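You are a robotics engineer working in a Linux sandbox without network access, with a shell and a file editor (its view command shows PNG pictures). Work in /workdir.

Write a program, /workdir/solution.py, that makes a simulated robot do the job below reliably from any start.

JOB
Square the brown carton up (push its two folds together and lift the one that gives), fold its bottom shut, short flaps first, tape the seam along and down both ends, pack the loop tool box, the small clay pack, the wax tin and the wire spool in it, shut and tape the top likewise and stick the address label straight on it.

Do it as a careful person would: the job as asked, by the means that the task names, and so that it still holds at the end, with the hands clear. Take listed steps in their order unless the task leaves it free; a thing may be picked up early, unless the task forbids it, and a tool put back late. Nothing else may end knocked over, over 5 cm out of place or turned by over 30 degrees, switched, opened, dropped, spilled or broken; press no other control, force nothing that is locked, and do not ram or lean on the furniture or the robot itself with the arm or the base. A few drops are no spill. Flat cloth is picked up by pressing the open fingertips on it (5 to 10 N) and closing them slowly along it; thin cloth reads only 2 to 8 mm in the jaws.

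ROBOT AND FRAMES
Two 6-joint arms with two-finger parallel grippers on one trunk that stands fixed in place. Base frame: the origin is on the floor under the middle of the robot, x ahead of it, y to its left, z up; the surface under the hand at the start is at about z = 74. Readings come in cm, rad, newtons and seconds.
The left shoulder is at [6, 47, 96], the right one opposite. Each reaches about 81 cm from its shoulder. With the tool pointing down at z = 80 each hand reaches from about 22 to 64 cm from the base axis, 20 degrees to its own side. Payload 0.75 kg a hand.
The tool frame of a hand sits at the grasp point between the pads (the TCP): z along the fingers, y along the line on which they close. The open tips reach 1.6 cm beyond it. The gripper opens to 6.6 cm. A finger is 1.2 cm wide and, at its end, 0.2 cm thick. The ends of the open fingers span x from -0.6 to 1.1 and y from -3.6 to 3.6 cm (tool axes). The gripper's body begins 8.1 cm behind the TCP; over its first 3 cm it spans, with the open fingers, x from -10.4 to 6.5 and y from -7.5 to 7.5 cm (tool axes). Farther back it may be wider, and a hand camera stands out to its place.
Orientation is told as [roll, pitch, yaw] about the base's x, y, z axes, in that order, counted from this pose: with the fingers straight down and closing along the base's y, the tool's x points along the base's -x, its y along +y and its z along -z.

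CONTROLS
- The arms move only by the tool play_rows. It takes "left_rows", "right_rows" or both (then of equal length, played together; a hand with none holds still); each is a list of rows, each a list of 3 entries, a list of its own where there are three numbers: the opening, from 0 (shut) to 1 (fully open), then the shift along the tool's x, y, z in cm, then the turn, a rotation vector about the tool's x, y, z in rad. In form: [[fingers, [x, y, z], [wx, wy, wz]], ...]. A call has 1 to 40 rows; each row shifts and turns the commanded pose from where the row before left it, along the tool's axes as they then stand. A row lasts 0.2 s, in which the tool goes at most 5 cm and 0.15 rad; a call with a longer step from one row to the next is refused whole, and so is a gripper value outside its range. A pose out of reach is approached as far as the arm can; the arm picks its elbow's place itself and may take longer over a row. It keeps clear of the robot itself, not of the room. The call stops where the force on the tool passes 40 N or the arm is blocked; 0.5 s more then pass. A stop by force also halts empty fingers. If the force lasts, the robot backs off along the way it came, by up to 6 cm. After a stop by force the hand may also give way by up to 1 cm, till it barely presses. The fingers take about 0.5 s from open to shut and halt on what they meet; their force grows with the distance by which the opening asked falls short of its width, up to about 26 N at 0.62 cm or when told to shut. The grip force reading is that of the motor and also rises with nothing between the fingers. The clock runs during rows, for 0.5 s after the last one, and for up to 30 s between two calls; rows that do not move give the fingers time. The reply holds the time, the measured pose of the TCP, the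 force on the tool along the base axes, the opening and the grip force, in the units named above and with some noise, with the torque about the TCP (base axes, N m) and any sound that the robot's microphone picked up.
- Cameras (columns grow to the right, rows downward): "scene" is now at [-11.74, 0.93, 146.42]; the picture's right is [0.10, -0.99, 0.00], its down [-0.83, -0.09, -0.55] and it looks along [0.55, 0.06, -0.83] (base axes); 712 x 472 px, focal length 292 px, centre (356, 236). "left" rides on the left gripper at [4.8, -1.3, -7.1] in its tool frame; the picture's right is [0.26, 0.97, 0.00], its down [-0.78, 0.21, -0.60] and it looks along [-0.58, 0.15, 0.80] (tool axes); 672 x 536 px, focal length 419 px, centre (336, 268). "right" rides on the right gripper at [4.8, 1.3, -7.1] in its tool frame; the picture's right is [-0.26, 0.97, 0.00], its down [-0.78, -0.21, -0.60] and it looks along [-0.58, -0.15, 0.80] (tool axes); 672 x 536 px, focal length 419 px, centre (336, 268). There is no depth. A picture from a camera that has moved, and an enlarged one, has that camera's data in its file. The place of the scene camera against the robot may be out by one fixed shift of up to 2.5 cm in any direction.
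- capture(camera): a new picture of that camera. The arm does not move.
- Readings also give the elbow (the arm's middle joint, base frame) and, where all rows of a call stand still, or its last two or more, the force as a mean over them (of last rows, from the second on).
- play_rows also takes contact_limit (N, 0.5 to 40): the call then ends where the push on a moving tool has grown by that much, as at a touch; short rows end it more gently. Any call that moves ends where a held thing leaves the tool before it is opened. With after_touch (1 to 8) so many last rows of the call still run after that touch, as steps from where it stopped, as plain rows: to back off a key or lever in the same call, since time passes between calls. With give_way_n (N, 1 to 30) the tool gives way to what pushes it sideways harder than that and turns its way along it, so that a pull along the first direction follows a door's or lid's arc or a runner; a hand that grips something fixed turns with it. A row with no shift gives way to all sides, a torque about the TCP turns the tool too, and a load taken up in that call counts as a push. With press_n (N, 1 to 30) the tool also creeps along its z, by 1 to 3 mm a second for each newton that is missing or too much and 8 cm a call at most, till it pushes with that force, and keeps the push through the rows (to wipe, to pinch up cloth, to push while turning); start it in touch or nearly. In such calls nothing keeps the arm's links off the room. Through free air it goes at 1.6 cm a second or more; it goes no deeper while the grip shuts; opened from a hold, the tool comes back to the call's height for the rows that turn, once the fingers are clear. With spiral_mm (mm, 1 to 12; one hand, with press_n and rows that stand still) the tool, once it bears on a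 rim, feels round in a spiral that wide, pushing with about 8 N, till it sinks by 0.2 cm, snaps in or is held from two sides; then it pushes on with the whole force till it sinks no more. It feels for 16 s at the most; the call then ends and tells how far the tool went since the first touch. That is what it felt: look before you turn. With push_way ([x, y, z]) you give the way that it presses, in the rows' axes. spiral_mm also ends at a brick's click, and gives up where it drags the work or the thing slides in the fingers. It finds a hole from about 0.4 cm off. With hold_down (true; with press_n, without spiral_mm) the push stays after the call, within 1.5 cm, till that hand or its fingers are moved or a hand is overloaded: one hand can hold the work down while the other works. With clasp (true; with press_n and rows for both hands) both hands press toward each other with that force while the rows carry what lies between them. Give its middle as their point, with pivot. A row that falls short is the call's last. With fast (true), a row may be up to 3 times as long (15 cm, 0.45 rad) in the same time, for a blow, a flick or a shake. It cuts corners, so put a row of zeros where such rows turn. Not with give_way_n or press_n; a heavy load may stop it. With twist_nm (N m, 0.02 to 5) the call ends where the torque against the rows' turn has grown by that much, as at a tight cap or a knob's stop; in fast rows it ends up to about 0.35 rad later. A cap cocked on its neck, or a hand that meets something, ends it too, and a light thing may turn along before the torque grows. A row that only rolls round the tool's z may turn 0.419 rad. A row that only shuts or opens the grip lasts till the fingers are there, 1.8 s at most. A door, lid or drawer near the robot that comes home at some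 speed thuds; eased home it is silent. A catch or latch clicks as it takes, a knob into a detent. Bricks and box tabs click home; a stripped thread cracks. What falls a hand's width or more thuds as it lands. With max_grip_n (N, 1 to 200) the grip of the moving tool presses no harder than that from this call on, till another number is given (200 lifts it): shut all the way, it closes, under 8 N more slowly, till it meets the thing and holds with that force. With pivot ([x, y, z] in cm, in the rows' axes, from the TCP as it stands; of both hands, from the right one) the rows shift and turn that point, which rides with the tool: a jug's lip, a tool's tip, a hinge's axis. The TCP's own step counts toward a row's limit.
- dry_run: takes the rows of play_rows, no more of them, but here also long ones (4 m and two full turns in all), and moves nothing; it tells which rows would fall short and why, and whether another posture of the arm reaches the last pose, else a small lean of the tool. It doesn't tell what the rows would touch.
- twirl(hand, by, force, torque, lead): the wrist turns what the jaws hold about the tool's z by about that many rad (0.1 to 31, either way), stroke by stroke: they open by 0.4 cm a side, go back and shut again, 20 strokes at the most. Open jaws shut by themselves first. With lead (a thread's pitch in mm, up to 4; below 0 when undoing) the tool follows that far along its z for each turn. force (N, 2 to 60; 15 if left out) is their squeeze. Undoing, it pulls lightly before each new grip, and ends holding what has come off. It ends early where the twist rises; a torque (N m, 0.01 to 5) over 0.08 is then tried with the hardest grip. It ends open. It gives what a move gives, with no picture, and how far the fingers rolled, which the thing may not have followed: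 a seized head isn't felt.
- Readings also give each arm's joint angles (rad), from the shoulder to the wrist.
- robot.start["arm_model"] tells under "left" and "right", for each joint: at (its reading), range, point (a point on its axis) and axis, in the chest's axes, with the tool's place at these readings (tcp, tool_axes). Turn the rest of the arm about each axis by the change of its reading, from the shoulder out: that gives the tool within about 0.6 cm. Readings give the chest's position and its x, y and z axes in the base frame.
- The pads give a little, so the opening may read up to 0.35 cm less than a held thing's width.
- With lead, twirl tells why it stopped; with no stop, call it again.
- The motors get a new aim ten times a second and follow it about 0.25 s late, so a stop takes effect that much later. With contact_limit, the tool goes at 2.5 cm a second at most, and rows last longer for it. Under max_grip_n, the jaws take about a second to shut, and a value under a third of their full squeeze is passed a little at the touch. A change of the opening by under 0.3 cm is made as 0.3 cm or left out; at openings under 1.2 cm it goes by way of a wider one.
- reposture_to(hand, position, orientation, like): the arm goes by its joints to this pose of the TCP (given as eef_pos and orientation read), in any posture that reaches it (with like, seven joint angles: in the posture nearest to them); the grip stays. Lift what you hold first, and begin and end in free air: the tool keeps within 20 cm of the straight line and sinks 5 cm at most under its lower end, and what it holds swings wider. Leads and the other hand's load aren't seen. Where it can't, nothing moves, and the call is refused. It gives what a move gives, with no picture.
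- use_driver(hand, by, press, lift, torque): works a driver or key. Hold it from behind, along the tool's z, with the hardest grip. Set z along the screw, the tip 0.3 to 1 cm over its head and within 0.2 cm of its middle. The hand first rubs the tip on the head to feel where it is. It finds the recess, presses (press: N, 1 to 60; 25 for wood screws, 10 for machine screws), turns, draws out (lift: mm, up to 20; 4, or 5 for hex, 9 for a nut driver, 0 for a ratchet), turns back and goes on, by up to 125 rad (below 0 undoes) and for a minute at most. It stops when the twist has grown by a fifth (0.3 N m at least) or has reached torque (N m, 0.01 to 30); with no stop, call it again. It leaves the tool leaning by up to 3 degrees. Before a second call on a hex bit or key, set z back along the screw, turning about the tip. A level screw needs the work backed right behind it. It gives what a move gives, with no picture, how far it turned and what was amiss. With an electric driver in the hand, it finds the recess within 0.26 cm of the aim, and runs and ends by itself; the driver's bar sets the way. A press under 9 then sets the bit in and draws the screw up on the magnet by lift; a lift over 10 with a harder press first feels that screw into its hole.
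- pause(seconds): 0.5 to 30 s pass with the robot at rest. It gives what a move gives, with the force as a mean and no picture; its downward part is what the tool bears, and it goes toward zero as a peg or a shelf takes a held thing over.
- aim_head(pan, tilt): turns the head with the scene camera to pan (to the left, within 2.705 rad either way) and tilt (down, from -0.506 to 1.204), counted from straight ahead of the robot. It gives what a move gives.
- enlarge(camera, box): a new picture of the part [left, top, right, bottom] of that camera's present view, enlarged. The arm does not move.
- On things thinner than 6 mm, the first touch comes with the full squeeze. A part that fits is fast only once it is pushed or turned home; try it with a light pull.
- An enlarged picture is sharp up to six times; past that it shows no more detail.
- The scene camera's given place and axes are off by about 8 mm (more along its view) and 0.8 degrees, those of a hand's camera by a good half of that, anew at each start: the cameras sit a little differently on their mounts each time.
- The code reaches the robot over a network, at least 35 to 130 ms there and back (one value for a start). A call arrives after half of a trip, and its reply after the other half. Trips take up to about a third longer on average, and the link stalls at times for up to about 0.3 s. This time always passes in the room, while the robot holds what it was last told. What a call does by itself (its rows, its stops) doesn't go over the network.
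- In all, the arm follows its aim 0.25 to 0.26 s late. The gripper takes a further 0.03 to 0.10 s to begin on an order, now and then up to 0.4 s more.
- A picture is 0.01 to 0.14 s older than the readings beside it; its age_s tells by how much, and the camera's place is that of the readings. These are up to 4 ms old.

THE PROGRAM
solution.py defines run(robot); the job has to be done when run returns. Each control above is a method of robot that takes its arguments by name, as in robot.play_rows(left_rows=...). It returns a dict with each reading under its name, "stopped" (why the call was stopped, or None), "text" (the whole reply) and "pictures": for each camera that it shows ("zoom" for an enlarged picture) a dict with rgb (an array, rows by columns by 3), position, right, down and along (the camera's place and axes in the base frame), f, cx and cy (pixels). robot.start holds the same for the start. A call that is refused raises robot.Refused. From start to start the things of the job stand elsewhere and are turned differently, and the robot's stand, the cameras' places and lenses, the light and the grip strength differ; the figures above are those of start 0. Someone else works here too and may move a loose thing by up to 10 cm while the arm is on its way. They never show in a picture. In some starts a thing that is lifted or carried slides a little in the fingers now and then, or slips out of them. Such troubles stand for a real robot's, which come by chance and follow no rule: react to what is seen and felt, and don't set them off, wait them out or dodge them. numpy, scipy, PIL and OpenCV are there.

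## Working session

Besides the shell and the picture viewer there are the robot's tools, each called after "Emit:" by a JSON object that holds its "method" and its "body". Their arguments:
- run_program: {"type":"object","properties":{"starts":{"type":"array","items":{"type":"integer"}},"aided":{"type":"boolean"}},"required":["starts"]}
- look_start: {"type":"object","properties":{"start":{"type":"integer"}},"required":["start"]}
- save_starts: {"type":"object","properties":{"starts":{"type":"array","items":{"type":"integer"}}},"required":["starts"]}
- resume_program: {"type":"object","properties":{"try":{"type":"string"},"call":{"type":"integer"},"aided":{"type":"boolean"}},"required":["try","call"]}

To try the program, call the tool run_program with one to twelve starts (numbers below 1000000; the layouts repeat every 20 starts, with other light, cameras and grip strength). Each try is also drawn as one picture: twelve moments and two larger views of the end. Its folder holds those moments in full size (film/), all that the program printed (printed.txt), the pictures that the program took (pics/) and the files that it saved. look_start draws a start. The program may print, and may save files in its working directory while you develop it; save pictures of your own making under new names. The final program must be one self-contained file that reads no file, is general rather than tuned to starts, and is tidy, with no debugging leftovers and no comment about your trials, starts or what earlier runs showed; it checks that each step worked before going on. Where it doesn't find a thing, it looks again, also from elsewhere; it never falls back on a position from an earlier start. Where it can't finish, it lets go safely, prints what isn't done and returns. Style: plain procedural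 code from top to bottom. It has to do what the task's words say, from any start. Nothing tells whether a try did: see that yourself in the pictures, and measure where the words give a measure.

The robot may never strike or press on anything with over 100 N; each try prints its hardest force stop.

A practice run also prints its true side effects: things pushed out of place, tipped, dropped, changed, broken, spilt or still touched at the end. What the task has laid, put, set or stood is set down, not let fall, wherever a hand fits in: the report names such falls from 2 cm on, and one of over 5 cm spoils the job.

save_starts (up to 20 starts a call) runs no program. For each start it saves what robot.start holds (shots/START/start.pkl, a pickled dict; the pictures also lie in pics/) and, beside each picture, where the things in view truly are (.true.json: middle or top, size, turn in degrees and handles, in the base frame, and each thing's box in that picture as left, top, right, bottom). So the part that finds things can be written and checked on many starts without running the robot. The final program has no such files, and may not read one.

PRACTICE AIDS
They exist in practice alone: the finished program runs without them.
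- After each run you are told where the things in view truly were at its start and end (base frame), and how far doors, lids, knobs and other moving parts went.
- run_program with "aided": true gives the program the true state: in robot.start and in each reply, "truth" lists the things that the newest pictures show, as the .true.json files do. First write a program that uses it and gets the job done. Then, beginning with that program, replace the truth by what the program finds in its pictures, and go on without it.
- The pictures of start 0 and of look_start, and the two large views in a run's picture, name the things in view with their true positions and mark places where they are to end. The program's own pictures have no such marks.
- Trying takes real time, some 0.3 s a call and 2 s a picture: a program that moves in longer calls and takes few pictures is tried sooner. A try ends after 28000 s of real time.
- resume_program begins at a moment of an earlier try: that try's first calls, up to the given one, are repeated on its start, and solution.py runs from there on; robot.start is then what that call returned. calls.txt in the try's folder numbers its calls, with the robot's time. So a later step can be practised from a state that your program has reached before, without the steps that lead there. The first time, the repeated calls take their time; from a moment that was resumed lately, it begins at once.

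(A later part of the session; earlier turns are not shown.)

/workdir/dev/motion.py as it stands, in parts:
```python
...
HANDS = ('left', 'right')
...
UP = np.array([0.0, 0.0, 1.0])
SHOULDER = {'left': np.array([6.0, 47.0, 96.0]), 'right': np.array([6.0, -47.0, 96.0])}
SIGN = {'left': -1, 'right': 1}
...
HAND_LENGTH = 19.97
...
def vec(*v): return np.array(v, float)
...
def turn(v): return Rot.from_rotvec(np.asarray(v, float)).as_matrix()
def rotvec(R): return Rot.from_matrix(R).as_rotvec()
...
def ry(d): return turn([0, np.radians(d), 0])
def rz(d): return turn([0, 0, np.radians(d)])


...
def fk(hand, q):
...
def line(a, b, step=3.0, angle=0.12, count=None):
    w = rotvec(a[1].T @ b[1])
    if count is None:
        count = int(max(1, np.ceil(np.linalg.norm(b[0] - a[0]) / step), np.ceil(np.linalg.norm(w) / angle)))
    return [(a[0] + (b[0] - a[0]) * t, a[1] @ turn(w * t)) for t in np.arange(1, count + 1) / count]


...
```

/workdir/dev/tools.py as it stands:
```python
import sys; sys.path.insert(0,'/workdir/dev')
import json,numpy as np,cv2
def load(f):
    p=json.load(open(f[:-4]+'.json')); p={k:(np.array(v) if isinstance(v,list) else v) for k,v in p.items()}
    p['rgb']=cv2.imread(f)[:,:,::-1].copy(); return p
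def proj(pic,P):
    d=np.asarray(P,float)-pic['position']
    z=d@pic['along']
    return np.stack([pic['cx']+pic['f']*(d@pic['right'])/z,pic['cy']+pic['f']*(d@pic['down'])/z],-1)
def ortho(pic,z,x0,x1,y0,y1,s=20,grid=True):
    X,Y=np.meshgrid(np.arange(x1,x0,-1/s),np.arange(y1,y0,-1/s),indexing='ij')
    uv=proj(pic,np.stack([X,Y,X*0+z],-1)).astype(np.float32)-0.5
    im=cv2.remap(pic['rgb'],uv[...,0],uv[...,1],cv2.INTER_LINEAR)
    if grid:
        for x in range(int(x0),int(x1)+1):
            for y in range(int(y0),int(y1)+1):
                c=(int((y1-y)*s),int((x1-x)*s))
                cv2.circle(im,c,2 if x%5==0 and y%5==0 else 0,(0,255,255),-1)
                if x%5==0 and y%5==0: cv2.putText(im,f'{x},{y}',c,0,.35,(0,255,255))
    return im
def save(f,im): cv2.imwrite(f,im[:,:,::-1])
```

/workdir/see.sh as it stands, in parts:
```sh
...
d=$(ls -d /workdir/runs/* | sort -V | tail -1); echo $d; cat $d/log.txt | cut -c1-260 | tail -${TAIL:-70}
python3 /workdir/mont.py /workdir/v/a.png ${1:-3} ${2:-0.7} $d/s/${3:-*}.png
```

View /workdir/start0/pics/000_scene.png

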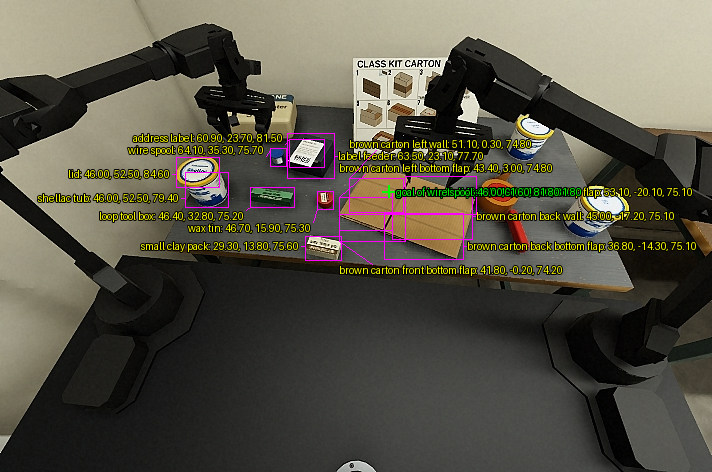

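```bash
cd /workdir && cat > dev/fitjoint.py <<'EOF'
import sys; sys.path.insert(0,'/workdir/dev')
from motion import *
import pickle
from scipy.optimize import least_squares
np.set_printoptions(precision=2,suppress=True,linewidth=200)
def frames(hand,q):
    s=SIGN[hand]; d=np.degrees(q)
    A0=rz(s*d[0]); A=A0@ry(d[1]); B=A@ry(d[2]); C=B@rz(s*d[3]); D=C@ry(d[4]); R=D@rz(s*d[5])
    sh=SHOULDER[hand]; el=sh+A@vec(6,0,30); wr=el+B[:,2]*30; tcp=wr+R[:,2]*HAND_LENGTH
    ax=[s*UP,A0[:,1],A0[:,1],s*B[:,2],C[:,1],s*R[:,2]]; pt=[sh,sh,el,el,wr,wr]
    return ax,pt,sh,el,wr,tcp,R
def grav(hand,q):
    ax,pt,sh,el,wr,tcp,R=frames(hand,q)
    ms=[(1,.8,sh*.35+el*.65),(2,.3,el*.6+wr*.4),(3,.4,el*.2+wr*.8),(5,.8,wr+R@vec(-1,0,9))]
    return np.array([sum(np.cross((c-pt[j])/100,-9.8*m*UP)@ax[j] for l,m,c in ms if l>=j) for j in range(6)])
def fit(data,hand,mode):
    D=[d for d in data if d[0]==hand and d[6]>50]
    G=[grav(hand,d[1]) for d in D]
    def res(x):
        r=[]
        for d,g in zip(D,G):
            q=d[1]; p0,R0=fk(hand,q); dq=np.radians(x[:6]+x[15:21]*g+x[21:27]*np.sign(g)+x[27:33]*q)
            p1,R1=fk(hand,q+dq)
            tp,tR=d[2]; c0,C0=d[4]; c,C=d[5]
            cl=tR.T@(c0-tp)+x[6:9]; Cl=turn(np.radians(x[9:12]))@tR.T@C0
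            R=R1@R0.T@tR; p=tp+p1-p0
            cm=p+R@cl; Cm=R@Cl
            ct=vec(45,-20,75)+rz(x[14])@(c-vec(45,-20,75))+vec(x[12],x[13],0); Ct=rz(x[14])@C
            # error as displacement of look-at point and rotation
            r.append(np.r_[(cm+Cm[:,2]*33)-(ct+Ct[:,2]*33),np.degrees(rotvec(Cm@Ct.T))*.3])
        return np.array(r)
    sig=np.r_[[3]*6,[.4]*3,[.6]*3,.1,.1,.5,[1 if 'g' in mode else 1e-4]*6,[1 if 's' in mode else 1e-4]*6,[1 if 'q' in mode else 1e-4]*6]
    s=least_squares(lambda x:np.r_[res(x*sig).ravel()/.15,x],np.zeros(33),loss='soft_l1',f_scale=2)
    x=s.x*sig; r=res(x)
    print(hand,mode,len(D),'rms pos',r[:,:3].std(0),'rot',r[:,3:].std(0)/.3); print('   off',x[:6],'cam',x[6:12],'w',x[12:15]); 
    for k,n in ((15,'g'),(21,'s'),(27,'q')):
        if n in mode: print('   ',n,x[k:k+6])
    return r,D
if __name__=='__main__':
  for run in sys.argv[1:]:
    data=pickle.load(open(f'{run}/poses.pkl','rb'))
    for h in HANDS:
        for m in ('','g','gs','gsq'): fit(data,h,m)
EOF
sed -i 's/g=least_squares(res,g,loss=.cauchy.,f_scale=.3).x; print(g,np.std(res(g)))/g=np.r_[4.8,4.4,least_squares(lambda y:res(np.r_[4.8,4.4,y]),g[2:],loss="cauchy",f_scale=.3).x]; print(g,np.std(res(g)))/' dev/fitflat.py
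python3 dev/fitflat.py runs/014_start3 runs/014_start23 && python3 dev/fitjoint.py runs/014_start3 runs/014_start23
```

```text
[4.8  4.4  7.59 7.6  0.27] 0.21786826081984562
[4.8  4.4  7.62 7.64 0.27] 0.21183840844554938
[4.8  4.4  7.63 7.66 0.27] 0.19781046783733502
[4.8  4.4  7.58 7.59 0.29] 0.22943804089184686
[4.8  4.4  7.61 7.63 0.28] 0.23715588988372405
[4.8  4.4  7.63 7.65 0.28] 0.2328341375517557
left  22 rms pos [0.11 0.07 0.09] rot [0.25 0.58 0.23]
   off [ 0.33  0.32  0.21 -3.27  1.92 -1.48] cam [-0.02 -0.21 -0.1  -0.25  0.08  0.1 ] w [-0.15  0.31  0.78]
left g 22 rms pos [0.1  0.07 0.09] rot [0.25 0.58 0.24]
   off [ 0.34  0.58  0.59 -3.28  2.01 -1.5 ] cam [-0.01 -0.22 -0.13 -0.27  0.03  0.11] w [-0.13  0.25  0.74]
    g [ 0.   -0.01 -0.17 -0.18 -0.05  0.23]
left gs 22 rms pos [0.1  0.07 0.09] rot [0.24 0.56 0.27]
   off [ 0.34  0.5   0.62 -3.28  2.03 -1.5 ] cam [-0.02 -0.21 -0.11 -0.27  0.03  0.11] w [-0.13  0.25  0.74]
    g [-0.   -0.01 -0.2  -0.34 -0.01  0.12]
    s [-0.    0.06  0.07  0.08  0.01  0.06]
left gsq 22 rms pos [0.09 0.06 0.09] rot [0.24 0.58 0.27]
   off [ 0.48  0.23  0.5  -3.3   2.11 -1.51] cam [-0.   -0.22 -0.16 -0.25  0.04  0.11] w [-0.13  0.23  0.75]
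    g [ 0.    0.06 -0.19 -0.29 -0.1   0.12]
    s [-0.    0.03  0.06  0.08  0.03  0.1 ]
    q [-0.13 -0.25  0.03  0.03 -0.16 -0.06]
right  22 rms pos [0.03 0.02 0.03] rot [0.05 0.17 0.05]
   off [ 0.06  0.09  0.18 -0.29 -0.35  1.95] cam [ 0.05  0.15  0.57 -0.15 -0.3   0.05] w [0.04 0.01 0.34]
right g 22 rms pos [0.03 0.02 0.03] rot [0.06 0.17 0.05]
   off [ 0.05  0.    0.12 -0.28 -0.35  1.95] cam [ 0.05  0.15  0.57 -0.16 -0.28  0.05] w [ 0.02 -0.01  0.33]
    g [-0.    0.    0.03  0.13  0.1   0.04]
right gs 22 rms pos [0.03 0.02 0.03] rot [0.05 0.17 0.05]
   off [ 0.05 -0.01  0.11 -0.28 -0.35  1.95] cam [ 0.05  0.15  0.57 -0.15 -0.28  0.05] w [ 0.01 -0.01  0.34]
    g [-0.    0.01  0.03  0.15  0.11 -0.  ]
    s [ 0.   -0.    0.01 -0.01 -0.01  0.02]
right gsq 22 rms pos [0.03 0.01 0.03] rot [0.06 0.17 0.05]
   off [ 0.06  0.01  0.35 -0.28 -0.28  1.94] cam [ 0.05  0.15  0.56 -0.15 -0.26  0.05] w [ 0.01 -0.01  0.34]
    g [ 0.    0.    0.02  0.03  0.07 -0.01]
    s [ 0.    0.    0.04 -0.01 -0.01  0.02]
    q [-0.01 -0.08 -0.1  -0.07 -0.08 -0.01]
left  22 rms pos [0.1  0.07 0.13] rot [0.21 0.67 0.2 ]
   off [ 0.4   0.51  0.11 -3.29  1.99 -1.47] cam [ 0.39 -0.18  0.5   0.08  0.51  0.05] w [-0.16  0.41  0.73]
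left g 22 rms pos [0.1  0.07 0.12] rot [0.23 0.68 0.22]
   off [ 0.41  0.94  0.42 -3.3   2.1  -1.49] cam [ 0.41 -0.18  0.46  0.06  0.44  0.06] w [-0.15  0.33  0.67]
    g [-0.   -0.02 -0.17 -0.23 -0.12  0.17]
left gs 22 rms pos [0.1  0.07 0.12] rot [0.21 0.66 0.24]
   off [ 0.41  0.84  0.45 -3.31  2.12 -1.48] cam [ 0.4  -0.18  0.47  0.06  0.44  0.06] w [-0.15  0.32  0.68]
    g [ 0.   -0.02 -0.2  -0.39 -0.12  0.11]
    s [0.   0.09 0.05 0.07 0.02 0.04]
left gsq 22 rms pos [0.09 0.06 0.13] rot [0.21 0.69 0.25]
   off [ 0.78  0.9  -0.07 -3.33  2.15 -1.5 ] cam [ 0.45 -0.2   0.31  0.09  0.44  0.06] w [-0.14  0.29  0.67]
    g [ 0.    0.03 -0.11 -0.3  -0.17  0.1 ]
    s [ 0.    0.1  -0.01  0.08  0.03  0.12]
    q [-0.35 -0.26  0.01  0.08 -0.13 -0.09]
right  22 rms pos [0.03 0.02 0.03] rot [0.1  0.14 0.08]
   off [ 0.24  0.08  0.17 -0.25 -0.35  2.04] cam [ 0.05 -0.01 -0.13  0.04 -0.52  0.08] w [0.07 0.02 0.38]
right g 22 rms pos [0.03 0.02 0.03] rot [0.11 0.14 0.08]
   off [ 0.24 -0.07  0.2  -0.25 -0.35  2.04] cam [ 0.05 -0.01 -0.13  0.03 -0.5   0.08] w [0.04 0.01 0.37]
    g [0.   0.02 0.01 0.09 0.12 0.06]
right gs 22 rms pos [0.03 0.02 0.03] rot [0.11 0.14 0.08]
   off [ 0.23 -0.07  0.19 -0.24 -0.35  2.03] cam [ 0.05 -0.01 -0.13  0.03 -0.5   0.08] w [0.04 0.01 0.37]
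    g [ 0.    0.02  0.    0.14  0.13 -0.01]
    s [-0.   -0.01  0.02 -0.02 -0.01  0.03]
right gsq 22 rms pos [0.03 0.02 0.03] rot [0.1  0.14 0.08]
   off [ 0.15 -0.42 -0.07 -0.24 -0.26  2.05] cam [ 0.03 -0.02 -0.07  0.03 -0.5   0.08] w [0.03 0.   0.35]
    g [ 0.    0.08  0.01  0.03  0.12 -0.  ]
    s [ 0.   -0.05 -0.01 -0.04 -0.01  0.02]
    q [ 0.16 -0.11  0.15 -0.12  0.01  0.02]
```

```bash
cd /workdir && cat > /tmp/a.py <<'EOF'
import sys; sys.path.insert(0,'/workdir/dev')
from fitjoint import *
for run in ('runs/014_start3','runs/014_start23'):
    data=pickle.load(open(f'{run}/poses.pkl','rb'))
    r,D=fit(data,'left','')
    for a,d in zip(r,D): print(a[:3],a[3:]/.3,d[6],d[1],grav('left',d[1])[3:])
EOF
python3 /tmp/a.py
```

```text
left  22 rms pos [0.11 0.07 0.09] rot [0.25 0.58 0.23]
   off [ 0.33  0.32  0.21 -3.27  1.92 -1.48] cam [-0.02 -0.21 -0.1  -0.25  0.08  0.1 ] w [-0.15  0.31  0.78]
[-0.03  0.07 -0.01] [-0.32 -0.42  0.1 ] 78 [ 1.    0.56  1.25 -0.09  0.48 -2.87] [ 0.01  0.48 -0.01]
[-0.05 -0.09 -0.02] [-0.58  0.13 -0.09] 86 [ 0.86  0.62  1.29  0.27  0.45 -2.62] [-0.13  0.43 -0.04]
[ 0.1   0.12 -0.01] [-0.25  0.03 -0.18] 88 [ 0.96  0.59  1.05 -0.14  0.86 -2.35] [ 0.02  0.38 -0.03]
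[-0.09 -0.    0.09] [ 0.12 -0.46  0.22] 80 [ 1.24  0.81  0.81 -0.66  0.95 -2.27] [0.32 0.26 0.01]
[0.12 0.17 0.06] [-0.21  0.28 -0.54] 90 [ 0.7   0.72  1.05  0.36  0.92 -2.14] [-0.26  0.24 -0.04]
[ 0.03  0.02 -0.05] [-0.38 -0.06 -0.11] 79 [ 1.    0.74  0.99 -0.22  0.83 -1.81] [ 0.04  0.36 -0.04]
[-0.01 -0.   -0.05] [-0.42  0.03 -0.13] 82 [ 0.85  0.66  1.22  0.12  0.75 -1.68] [-0.13  0.33 -0.04]
[-0.08 -0.02  0.03] [-0.16 -0.37  0.27] 91 [ 1.05  0.4   1.63 -0.7   0.45 -1.27] [ 0.12  0.31 -0.04]
[ 0.02 -0.03 -0.03] [-0.37  0.03 -0.03] 75 [ 1.07  0.49  1.37 -0.39  0.81 -1.01] [ 0.12  0.32 -0.04]
[ 0.02 -0.03 -0.03] [-0.3   0.14  0.  ] 84 [ 1.33  0.58  1.33 -0.87  1.01 -0.66] [ 0.38  0.08 -0.05]
[ 0.08 -0.04 -0.04] [-0.35  0.3  -0.15] 92 [ 1.39  0.66  1.25 -0.93  1.11 -0.54] [ 0.43  0.01 -0.05]
[-0.2   0.15  0.1 ] [-0.06 -0.37  0.22] 78 [ 0.83  0.59  1.11  0.38  1.28 -0.28] [-0.26  0.17  0.02]
[-0.02 -0.07  0.02] [-0.25  0.1   0.02] 83 [ 1.31  0.48  1.7  -1.18  0.76 -0.25] [ 0.32 -0.07 -0.05]
[ 0.19 -0.02  0.06] [-0.41  0.13 -0.13] 93 [ 0.99  0.33  1.93  1.81  0.37 -0.16] [-0.14 -0.24  0.06]
[-0.2   0.14  0.09] [-0.07 -0.44  0.36] 97 [ 0.67  0.54  1.41  0.96  1.1  -0.06] [-0.45 -0.01  0.06]
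[-0.16  0.09  0.08] [-0.13 -0.38  0.2 ] 92 [0.74 0.72 0.99 0.73 1.28 0.17] [-0.42  0.12  0.05]
[ 0.    0.09 -0.06] [-0.33  0.01 -0.04] 87 [0.5  0.73 1.28 1.29 1.3  0.34] [-0.57 -0.22  0.06]
[-0.03 -0.02 -0.06] [-0.48 -0.12  0.  ] 76 [0.66 0.77 1.23 1.29 1.02 0.59] [-0.48 -0.13  0.05]
[ 0.02 -0.02 -0.12] [-0.55 -0.06 -0.01] 73 [0.55 0.76 1.47 1.65 1.06 0.68] [-0.46 -0.38  0.02]
[ 0.15 -0.03 -0.06] [-0.51  0.2  -0.21] 73 [1.06 0.52 1.46 0.51 0.43 1.39] [-0.06  0.41  0.05]
[ 0.02 -0.   -0.1 ] [-0.63  0.06 -0.18] 64 [0.75 0.66 1.29 1.19 0.7  1.4 ] [-0.36  0.02  0.01]
[-0.24 -0.05 -0.31] [ 0.48 -2.58  0.56] 62 [ 1.1   0.49  1.3  -0.08  0.5   2.79] [0.06 0.48 0.03]
left  22 rms pos [0.1  0.07 0.13] rot [0.21 0.67 0.2 ]
   off [ 0.4   0.51  0.11 -3.29  1.99 -1.47] cam [ 0.39 -0.18  0.5   0.08  0.51  0.05] w [-0.16  0.41  0.73]
[ 0.01  0.07 -0.02] [-0.17 -0.24  0.05] 85 [ 1.    0.56  1.24 -0.09  0.49 -2.88] [ 0.02  0.47 -0.01]
[-0.02 -0.03 -0.05] [-0.47  0.12 -0.14] 95 [ 0.86  0.62  1.29  0.27  0.46 -2.63] [-0.13  0.43 -0.04]
[ 0.1   0.11 -0.03] [-0.2   0.01 -0.08] 97 [ 0.96  0.58  1.05 -0.14  0.85 -2.34] [ 0.02  0.38 -0.03]
[-0.1  -0.02  0.07] [ 0.2  -0.45  0.3 ] 81 [ 1.24  0.81  0.82 -0.66  0.94 -2.27] [0.32 0.26 0.01]
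[-0.02  0.06 -0.07] [-0.49  0.07 -0.16] 99 [ 0.7   0.72  1.04  0.36  0.93 -2.14] [-0.26  0.24 -0.04]
[ 0.01  0.02 -0.06] [-0.36  0.08 -0.15] 82 [ 1.    0.75  0.98 -0.23  0.83 -1.81] [ 0.05  0.36 -0.04]
[ 0.02  0.01 -0.01] [-0.43  0.09 -0.11] 87 [ 0.86  0.66  1.22  0.12  0.75 -1.68] [-0.13  0.34 -0.04]
[-0.03 -0.    0.05] [-0.04 -0.37  0.24] 93 [ 1.05  0.4   1.63 -0.7   0.45 -1.27] [ 0.12  0.31 -0.05]
[ 0.04 -0.01  0.02] [-0.3   0.03 -0.03] 80 [ 1.07  0.49  1.37 -0.4   0.81 -0.99] [ 0.12  0.32 -0.04]
[ 0.04 -0.04 -0.01] [-0.31  0.15 -0.15] 91 [ 1.33  0.57  1.33 -0.86  1.01 -0.67] [ 0.38  0.08 -0.05]
[ 0.05 -0.05 -0.06] [-0.31  0.21 -0.15] 94 [ 1.39  0.66  1.25 -0.93  1.11 -0.54] [ 0.43  0.01 -0.05]
[-0.19  0.11  0.18] [-0.04 -0.43  0.13] 73 [ 0.83  0.59  1.11  0.38  1.28 -0.28] [-0.26  0.17  0.02]
[-0.02 -0.07  0.01] [-0.28  0.09  0.04] 85 [ 1.31  0.48  1.7  -1.19  0.76 -0.25] [ 0.32 -0.07 -0.05]
[ 0.15 -0.02  0.04] [-0.46  0.15 -0.2 ] 98 [ 0.98  0.33  1.93  1.81  0.38 -0.16] [-0.14 -0.24  0.06]
[-0.21  0.14  0.1 ] [-0.06 -0.45  0.23] 94 [ 0.67  0.53  1.41  0.96  1.09 -0.07] [-0.45 -0.    0.06]
[-0.14  0.15  0.1 ] [-0.12 -0.29  0.2 ] 92 [0.74 0.72 0.99 0.73 1.27 0.17] [-0.42  0.11  0.05]
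[ 0.02  0.13 -0.04] [-0.38 -0.05 -0.02] 90 [0.5  0.73 1.27 1.29 1.3  0.34] [-0.57 -0.21  0.06]
[-0.    0.02 -0.05] [-0.38 -0.14  0.05] 87 [0.66 0.77 1.24 1.3  1.02 0.58] [-0.49 -0.14  0.05]
[ 0.01  0.02 -0.09] [-0.58 -0.01 -0.04] 77 [0.55 0.76 1.47 1.65 1.06 0.67] [-0.46 -0.38  0.02]
[ 0.11 -0.02 -0.04] [-0.46  0.26 -0.25] 76 [1.06 0.52 1.46 0.52 0.42 1.38] [-0.06  0.41  0.05]
[ 0.04 -0.03 -0.07] [-0.57  0.1  -0.21] 76 [0.75 0.66 1.29 1.19 0.7  1.39] [-0.36  0.02  0.01]
[-0.26 -0.08 -0.52] [ 0.11 -3.11  0.6 ] 64 [ 1.1   0.49  1.29 -0.08  0.5   2.79] [0.06 0.49 0.03]
```

```bash
cd /workdir && ls shots/0 shots/0/pics && python3 - <<'EOF'
import json,glob
for f in sorted(glob.glob('shots/0/pics/*scene*.true.json')):
    d=json.load(open(f))
    for t in (d if isinstance(d,list) else d.get('things',d)):
        print(json.dumps(t)[:260])
EOF
python3 -c "import matplotlib; print(matplotlib.__version__)"
```

```text
shots/0:
pics
start.pkl

shots/0/pics:
000_left.json
000_left.png
000_left.true.json
000_right.json
000_right.png
000_right.true.json
000_scene.json
000_scene.png
000_scene.true.json
{"name": "loop tool box", "centre": [46.4, 32.8, 75.2], "size": [13.0, 3.8, 2.4], "yaw": 85.0, "tilt": 0, "foot_top_z": [74.0, 76.4], "box": [250, 187, 294, 207]}
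{"name": "brown carton inside", "top": [46.0, -1.6, 81.8], "size": [20.8, 13.8], "yaw": -110.0}
{"name": "small clay pack", "centre": [29.3, 13.8, 75.6], "size": [9.0, 4.5, 3.2], "yaw": 82.0, "tilt": 0, "foot_top_z": [74.0, 77.2], "box": [305, 236, 341, 260]}
{"name": "wax tin", "centre": [46.7, 15.9, 75.3], "size": [5.1, 5.1, 2.6], "yaw": -165.0, "tilt": 0, "foot_top_z": [74.0, 76.6], "box": [317, 191, 333, 209]}
{"name": "wire spool", "centre": [64.1, 35.3, 75.7], "size": [4.8, 4.8, 3.4], "yaw": 173.0, "tilt": 0, "foot_top_z": [74.0, 77.4], "box": [270, 148, 286, 166]}
{"name": "address label", "centre": [60.9, 23.7, 81.5], "size": [7.6, 11.4, 0.0], "yaw": -104.0, "tilt": 0, "foot_top_z": [81.4, 81.6], "box": [289, 139, 324, 167]}
{"name": "lid", "centre": [46.0, 52.5, 84.6], "size": [11.8, 11.8, 1.0], "yaw": -90.0, "tilt": 0, "foot_top_z": [84.1, 85.1], "box": [176, 157, 219, 187]}
{"name": "shellac tub", "centre": [46.0, 52.5, 79.4], "size": [11.0, 11.0, 10.7], "yaw": -90.0, "tilt": 0, "foot_top_z": [74.0, 84.7], "box": [185, 172, 228, 207]}
{"name": "brown carton back bottom flap", "centre": [36.8, -14.3, 75.1], "handles": [[32.8, -16.7, 75.1]], "moves": "turns", "axis": [-0.33, -0.94, 0.0], "pivot": [40.4, -15.6, 75.1], "now": 0.0, "shut_open": [90.0, 0.0], "box": [384, 213, 463, 259]}
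{"name": "label feeder", "centre": [63.5, 23.1, 77.7], "size": [12.0, 11.8, 7.5], "yaw": -104.0, "tilt": 0, "foot_top_z": [74.0, 81.5], "box": [287, 133, 334, 178]}
{"name": "brown carton front bottom flap", "centre": [41.8, -0.2, 74.2], "handles": [[40.2, 4.2, 74.2]], "moves": "turns", "axis": [0.33, 0.94, 0.0], "pivot": [45.4, -1.4, 74.2], "now": 0.0, "shut_open": [90.0, 0.0], "box": [339, 214, 405, 241]}
{"name": "brown carton back wall", "centre": [45.0, -17.2, 75.1], "moves": "turns", "axis": [-0.94, 0.33, 0.0], "pivot": [41.3, -27.5, 74.9], "now": 178.0, "shut_open": [90.0, 0.0], "box": [392, 191, 472, 239]}
{"name": "brown carton left bottom flap", "centre": [43.4, 3.0, 74.8], "handles": [[39.8, 1.8, 74.9]], "moves": "turns", "axis": [-0.33, -0.94, 0.03], "pivot": [47.0, 1.7, 74.8], "now": 0.0, "shut_open": [90.0, 0.0], "box": [339, 197, 392, 230]}
{"name": "brown carton left wall", "centre": [51.1, 0.3, 74.8], "moves": "turns", "axis": [-0.94, 0.33, 0.0], "pivot": [48.6, -6.8, 74.9], "now": 2.0, "shut_open": [90.0, 0.0], "box": [349, 178, 403, 212]}
{"name": "brown carton back top flap", "centre": [53.1, -20.1, 75.1], "handles": [[55.9, -21.0, 75.1]], "moves": "turns", "axis": [0.33, 0.94, 0.0], "pivot": [49.5, -18.8, 75.1], "now": 0.0, "shut_open": [90.0, 0.0], "box": [405, 176, 476, 214]}
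{"name": "brown carton front top flap", "centre": [58.1, -5.9, 74.2], "handles": [[60.9, -6.9, 74.2]], "moves": "turns", "axis": [-0.33, -0.94, 0.0], "pivot": [54.5, -4.6, 74.2], "now": 0.0, "shut_open": [90.0, 0.0]}Traceback (most recent call last):
  File "<string>", line 1, in <module>
    import matplotlib; print(matplotlib.__version__)
    ^^^^^^^^^^^^^^^^^
ModuleNotFoundError: No module named 'matplotlib'
```

```bash
cd /workdir && cat > dev/layouts.py <<'EOF'
import json,glob,numpy as np,cv2,pickle
def things(k):
    T={}
    for f in glob.glob(f'/workdir/shots/{k}/pics/*.true.json'):
        d=json.load(open(f))
        for t in (d if isinstance(d,list) else d['things']): T[t['name']]=t
    return T
if __name__=='__main__':
  tiles=[]; s=3.3
  P=lambda x,y:(int((60-y)*s),int((85-x)*s))
  for k in range(20):
    T=things(k); im=np.full((int(72*s),int(125*s),3),255,np.uint8)
    tub=T.get('shellac tub'); o=np.array(tub['centre'][:2])-[46,52.5] if tub else None
    def rect(c,sz,yaw,col):
        a=np.radians(yaw); e=np.array([np.cos(a),np.sin(a)]); n=np.array([-e[1],e[0]]); c=np.array(c[:2])
        cv2.polylines(im,[np.array([P(*(c+e*i*sz[0]/2+n*j*sz[1]/2)) for i,j in((1,1),(1,-1),(-1,-1),(-1,1))])],True,col,1)
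    for n,t in T.items():
        if 'size' in t and 'centre' in t and 'carton' not in n and n!='lid': rect(t['centre'],t['size'],t['yaw'],(0,0,255) if 'feeder' in n else (0,120,0))
    c=T['brown carton inside']; a=np.radians(c['yaw']); e=np.array([np.cos(a),np.sin(a)]); n=np.array([-e[1],e[0]]); O=np.array(c['top'][:2])+4.2*n
    rect(O+7.5*e,(37,24.8),c['yaw'],(0,100,200))
    if o is not None:
        cv2.line(im,P(21+o[0],60),P(21+o[0],-65),(0,0,0)); 
        g=np.array([45.2,-40.25])+o; u=-np.array([np.cos(.183),np.sin(.183)]); w=np.array([u[1],-u[0]])*1
        rol=g-18.8*u; 
        for sg in (1,):
            ww=np.array([-u[1],u[0]])*sg
        rol=g-18.8*u+3.73*ww
        cv2.circle(im,P(*(rol+10.6*u-6*ww)),int(5.25*s),(255,0,0)); cv2.line(im,P(*(g-2.5*u)),P(*(g+9.5*u)),(255,0,0),3); cv2.circle(im,P(*rol),4,(255,0,0))
    for h in (47,-47): cv2.circle(im,P(6,h),int(58*s),(180,180,180))
    for x in (30,40,50,60):
        for y in range(-40,41,10): cv2.circle(im,P(x,y),1 if y else 2,(0,0,0),-1)
    cv2.putText(im,f'{k} {None if o is None else o.round(0)} {c["yaw"]:.0f}',(5,15),0,.45,(0,0,0)); cv2.rectangle(im,(0,0),(im.shape[1]-1,im.shape[0]-1),(0,0,0))
    tiles.append(im)
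  cv2.imwrite('/workdir/v/a.png',np.vstack([np.hstack(tiles[i:i+4]) for i in range(0,20,4)]))
EOF
python3 dev/layouts.py
```

```text
(no output)
```

View /workdir/v/a.png

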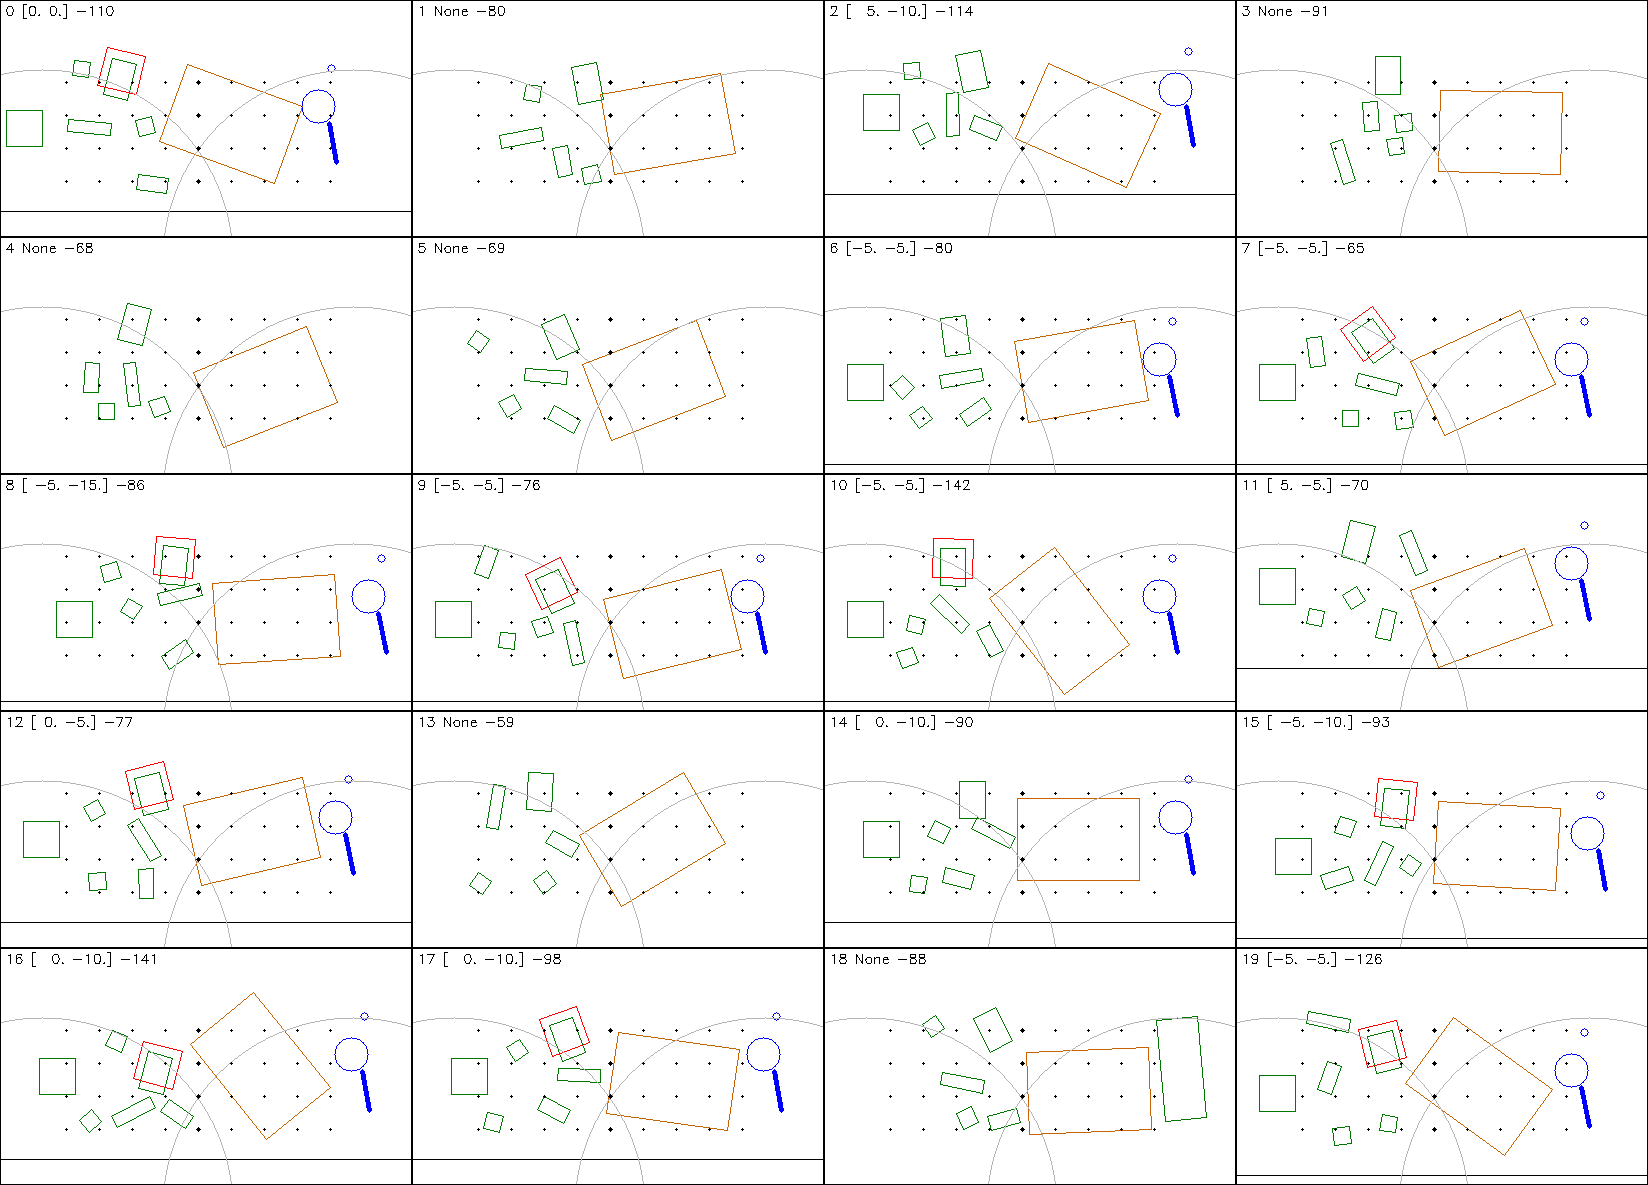

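```bash
cd /workdir
cat > /tmp/a.py <<'EOF'
import sys; sys.path.insert(0,'/workdir/dev')
from fitjoint import *
for run in ('runs/014_start3','runs/014_start23'):
    data=pickle.load(open(f'{run}/poses.pkl','rb'))
    for h in HANDS:
        D=[d for d in data if d[0]==h]
        E=[];M=[];G=[];F=[]
        for a,b in zip(D,D[1:]):
            qs=ik(h,*b[3]); q=min(qs,key=lambda q:np.abs(q-b[1]).sum())
            E.append(np.degrees(b[1]-q)); M.append(np.sign(b[1]-a[1])*(np.abs(b[1]-a[1])>.03)); G.append(grav(h,b[1])); F.append(fk(h,b[1])[0]-b[2][0])
        E,M,G=map(np.array,(E,M,G)); print(h,'fk-read',np.mean(F,0),np.std(F,0))
        for j in range(6):
            A=np.c_[M[:,j],G[:,j]]; x=np.linalg.lstsq(A,E[:,j],rcond=None)[0]; print('  j',j,'dir,grav',x,'res',np.std(A@x-E[:,j]).round(2),'raw',E[:,j].std().round(2),'G',G[:,j].mean().round(2))
EOF
python3 /tmp/a.py
```

```text
left fk-read [ 0.01 -0.03 -0.02] [0.03 0.03 0.04]
  j 0 dir,grav [-0.17  0.  ] res 0.07 raw 0.17 G 0.0
  j 1 dir,grav [-1.18  0.2 ] res 0.41 raw 1.12 G 8.09
  j 2 dir,grav [-0.56  0.07] res 0.17 raw 0.56 G 3.74
  j 3 dir,grav [-0.35  0.83] res 0.21 raw 0.55 G -0.09
  j 4 dir,grav [-0.21  0.36] res 0.15 raw 0.27 G 0.14
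  j 5 dir,grav [-0.19  3.62] res 0.22 raw 0.28 G -0.0
right fk-read [ 0.03  0.02 -0.  ] [0.03 0.03 0.03]
  j 0 dir,grav [-0.22  0.  ] res 0.06 raw 0.22 G 0.0
  j 1 dir,grav [-0.95  0.18] res 0.25 raw 0.85 G 4.71
  j 2 dir,grav [-0.47  0.08] res 0.15 raw 0.48 G 3.3
  j 3 dir,grav [-0.26  0.6 ] res 0.15 raw 0.4 G -0.02
  j 4 dir,grav [-0.3   0.39] res 0.15 raw 0.36 G -0.03
  j 5 dir,grav [-0.29  1.53] res 0.18 raw 0.18 G 0.01
left fk-read [ 0.02 -0.03 -0.01] [0.03 0.03 0.04]
  j 0 dir,grav [-0.18  0.  ] res 0.06 raw 0.19 G 0.0
  j 1 dir,grav [-1.21  0.19] res 0.42 raw 1.15 G 8.08
  j 2 dir,grav [-0.68  0.08] res 0.19 raw 0.68 G 3.74
  j 3 dir,grav [-0.48  0.38] res 0.24 raw 0.59 G -0.09
  j 4 dir,grav [-0.31  0.01] res 0.17 raw 0.34 G 0.14
  j 5 dir,grav [-0.22 -0.14] res 0.31 raw 0.3 G -0.0
right fk-read [0.03 0.02 0.  ] [0.02 0.02 0.04]
  j 0 dir,grav [-0.25  0.  ] res 0.12 raw 0.28 G 0.0
  j 1 dir,grav [-0.94  0.19] res 0.27 raw 0.84 G 4.71
  j 2 dir,grav [-0.5   0.07] res 0.19 raw 0.52 G 3.3
  j 3 dir,grav [-0.39  0.55] res 0.21 raw 0.52 G -0.02
  j 4 dir,grav [-0.39  0.2 ] res 0.17 raw 0.43 G -0.03
  j 5 dir,grav [-0.23  1.97] res 0.24 raw 0.24 G 0.01
```

```bash
cd /workdir && python3 - <<'EOF'
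import cv2,numpy as np
t=[cv2.resize(cv2.imread(f'shots/{k}/pics/000_scene.png')[40:330,130:640],(340,193),interpolation=cv2.INTER_AREA) for k in range(20)]
cv2.imwrite('v/a.png',np.vstack([np.hstack(t[i:i+4]) for i in range(0,20,4)]))
EOF
```

```text
(no output)
```

View /workdir/v/a.png

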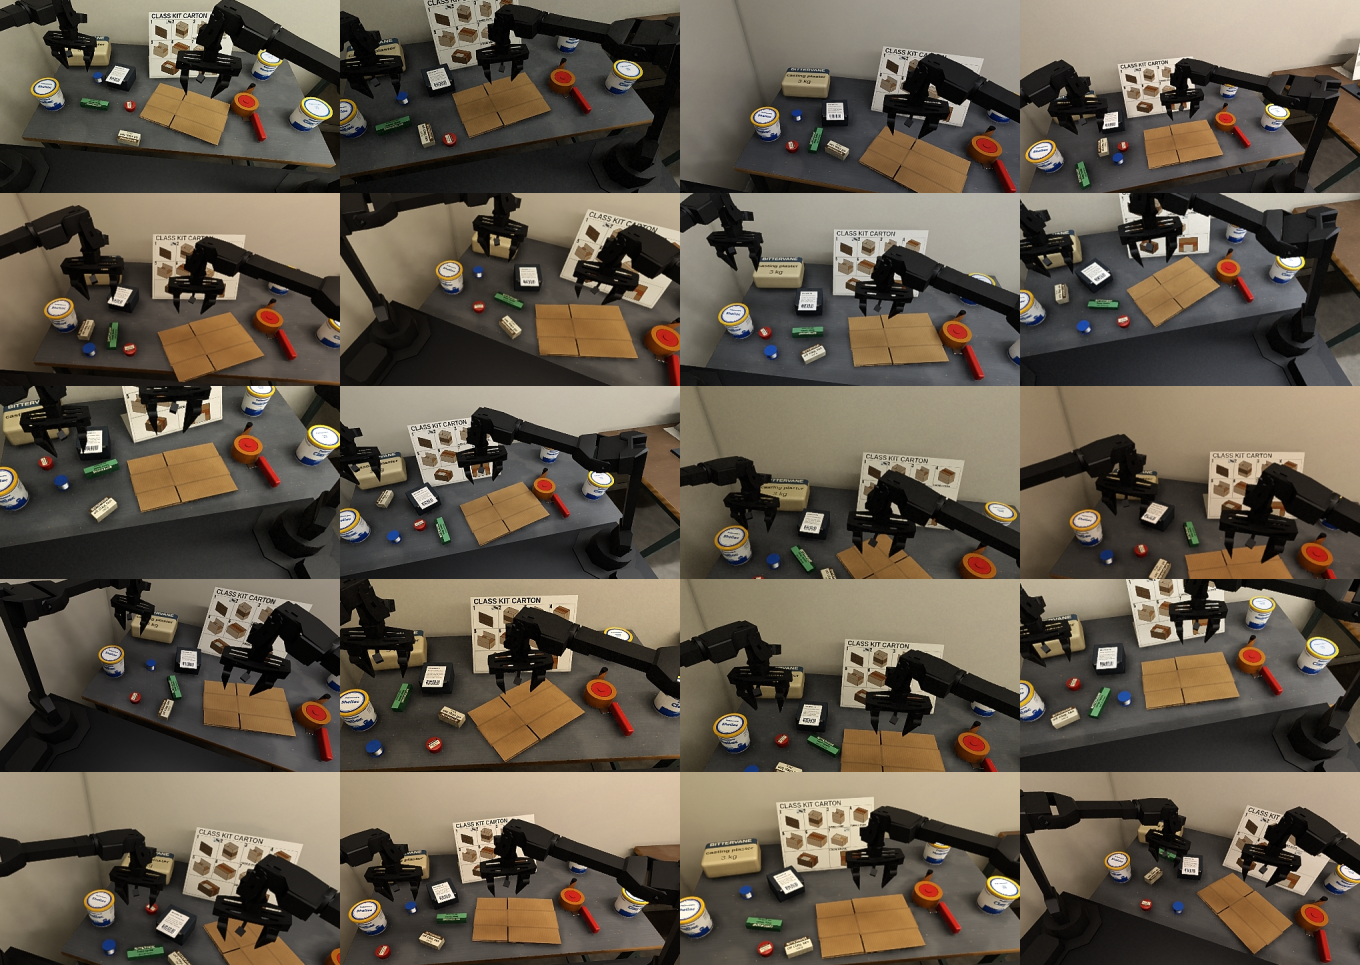

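```bash
cd /workdir && cat > /tmp/a.py <<'EOF'
import sys; sys.path.insert(0,'/workdir/dev')
from fitjoint import *
def fk2(hand,q,E):
    s=SIGN[hand]; d=np.degrees(q); t=lambda i:turn(np.radians(E[i]))
    A=t(0)@rz(s*d[0])@ry(d[1]); B=A@t(1)@ry(d[2]); R=B@t(2)@rz(s*d[3])@t(3)@ry(d[4])@t(4)@rz(s*d[5])
    return SHOULDER[hand]+A@vec(6,0,30)+B[:,2]*30+R[:,2]*HAND_LENGTH,R
def fit2(data,hand,on,cams=1):
    D=[d for d in data if d[0]==hand and d[6]>66]
    def res(x):
        r=[]
        for d in D:
            q=d[1]; p0,R0=fk(hand,q); p1,R1=fk2(hand,q+np.radians(x[:6]),x[15:30].reshape(5,3))
            tp,tR=d[2]; c0,C0=d[4]; c,C=d[5]
            cl=tR.T@(c0-tp)+x[6:9]; Cl=turn(np.radians(x[9:12]))@tR.T@C0
            R=R1@R0.T@tR; p=tp+p1-p0; cm=p+R@cl; Cm=R@Cl
            ct=vec(45,-20,75)+rz(x[14])@(c-vec(45,-20,75))+vec(x[12],x[13],x[30]); Ct=rz(x[14])@C
            r.append(np.r_[(cm+Cm[:,2]*33)-(ct+Ct[:,2]*33),np.degrees(rotvec(Cm@Ct.T))*.3])
        return np.array(r)
    sig=np.r_[[3]*6,[.4*cams]*3,[.6*cams]*3,.3,.3,.5,np.repeat([2 if i in on else 1e-4 for i in range(5)],3),.5 if 5 in on else 1e-4]
    s=least_squares(lambda x:np.r_[res(x*sig).ravel()/.05,x],np.zeros(31),loss='soft_l1',f_scale=2)
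    x=s.x*sig; r=res(x)
    print(hand,on,len(D),'rms',np.sqrt((r**2).mean(0)),x[:15],[x[15+3*i:18+3*i] for i in on])
data=pickle.load(open(f'runs/014_start3/poses.pkl','rb'))
for h in HANDS:
  for on in ((),(0,),(1,),(2,),(3,),(4,),(5,),(0,1,2,3,4,5)): fit2(data,h,on)
EOF
python3 /tmp/a.py
```

```text
left () 20 rms [0.1  0.06 0.07 0.06 0.07 0.06] [ 0.46  0.18  0.61 -3.29  1.95 -1.61  0.03 -0.23 -0.32 -0.32  0.09  0.08 -0.49  0.57  0.54] []
left (0,) 20 rms [0.1  0.06 0.07 0.05 0.07 0.06] [ 0.4   0.19  0.56 -3.25  1.96 -1.34  0.04 -0.22 -0.27 -0.21  0.05  0.08 -0.51  0.48  0.67] [array([ 0.13, -0.22, -0.18])]
left (1,) 20 rms [0.1  0.05 0.07 0.06 0.07 0.06] [ 0.77  0.16  0.43 -3.27  1.96 -1.6   0.04 -0.22 -0.3  -0.32  0.09  0.09 -0.51  0.54  0.61] [array([-0.18,  0.19,  0.33])]
left (2,) 20 rms [0.1  0.05 0.07 0.06 0.07 0.06] [ 0.59  0.19  0.68 -2.31  1.99 -1.55  0.06 -0.23 -0.35 -0.29  0.07  0.1  -0.54  0.56  0.62] [array([-0.19, -0.12,  0.99])]
left (3,) 20 rms [0.1  0.06 0.07 0.06 0.07 0.06] [ 0.47  0.21  0.56 -2.26  1.37 -1.7   0.04 -0.23 -0.32 -0.33  0.08  0.1  -0.49  0.55  0.53] [array([-0.1 ,  0.6 ,  0.97])]
left (4,) 20 rms [0.1  0.06 0.07 0.06 0.07 0.06] [ 0.47  0.21  0.57 -3.17  1.37 -1.17  0.04 -0.24 -0.32 -0.32  0.08  0.08 -0.49  0.56  0.54] [array([-0.11,  0.6 ,  0.51])]
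left (5,) 20 rms [0.1  0.06 0.06 0.06 0.07 0.06] [ 0.46  0.42  0.43 -3.28  1.91 -1.63  0.   -0.23 -0.22 -0.33  0.12  0.07 -0.44  0.46  0.54] [array([-0.21])]
left (0, 1, 2, 3, 4, 5) 20 rms [0.09 0.04 0.07 0.05 0.07 0.06] [ 0.44  0.49  0.4  -1.75  1.04 -1.06 -0.01 -0.2  -0.18 -0.26  0.09  0.08 -0.47  0.37  0.73] [array([ 0.2 , -0.06, -0.2 ]), array([-0.15,  0.18, -0.06]), array([-0.23, -0.41,  0.76]), array([-0.05,  0.46,  0.76]), array([-0.03,  0.46,  0.47]), array([-0.49])]
right () 21 rms [0.03 0.02 0.03 0.01 0.05 0.02] [-0.04  0.08  0.13 -0.3  -0.34  1.95  0.05  0.14  0.61 -0.17 -0.31  0.05  0.13 -0.04  0.24] []
right (0,) 21 rms [0.03 0.02 0.03 0.02 0.05 0.02] [-0.05 -0.01  0.15 -0.3  -0.33  1.91  0.04  0.14  0.6  -0.15 -0.3   0.05  0.12 -0.05  0.26] [array([-0.01,  0.08, -0.02])]
right (1,) 21 rms [0.03 0.02 0.03 0.01 0.05 0.02] [-0.02  0.08  0.09 -0.29 -0.34  1.95  0.05  0.14  0.61 -0.17 -0.31  0.05  0.13 -0.04  0.24] [array([-0.  ,  0.04, -0.03])]
right (2,) 21 rms [0.03 0.02 0.03 0.01 0.05 0.02] [-0.03  0.08  0.14 -0.2  -0.34  1.94  0.05  0.14  0.6  -0.17 -0.31  0.06  0.13 -0.04  0.24] [array([ 0.02, -0.02, -0.09])]
right (3,) 21 rms [0.03 0.02 0.03 0.01 0.05 0.02] [-0.04  0.08  0.13 -0.21 -0.24  1.95  0.05  0.14  0.61 -0.17 -0.31  0.05  0.13 -0.04  0.24] [array([-0.  , -0.11, -0.09])]
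right (4,) 21 rms [0.03 0.02 0.03 0.01 0.05 0.01] [-0.04  0.08  0.14 -0.28 -0.24  1.37  0.05  0.14  0.61 -0.17 -0.31  0.03  0.13 -0.04  0.24] [array([ 0.01, -0.11,  0.6 ])]
right (5,) 21 rms [0.03 0.02 0.03 0.01 0.05 0.02] [-0.04  0.01  0.16 -0.29 -0.31  1.96  0.07  0.14  0.56 -0.16 -0.32  0.04  0.1  -0.06  0.24] [array([0.08])]
right (0, 1, 2, 3, 4, 5) 21 rms [0.03 0.02 0.02 0.02 0.05 0.01] [ 0.   -0.03  0.1  -0.14 -0.16  1.33  0.07  0.14  0.56 -0.14 -0.31  0.03  0.1  -0.07  0.25] [array([0.03, 0.05, 0.  ]), array([ 0.02,  0.04, -0.07]), array([ 0.05,  0.04, -0.06]), array([-0.03, -0.07, -0.06]), array([ 0.06, -0.07,  0.58]), array([0.09])]
```

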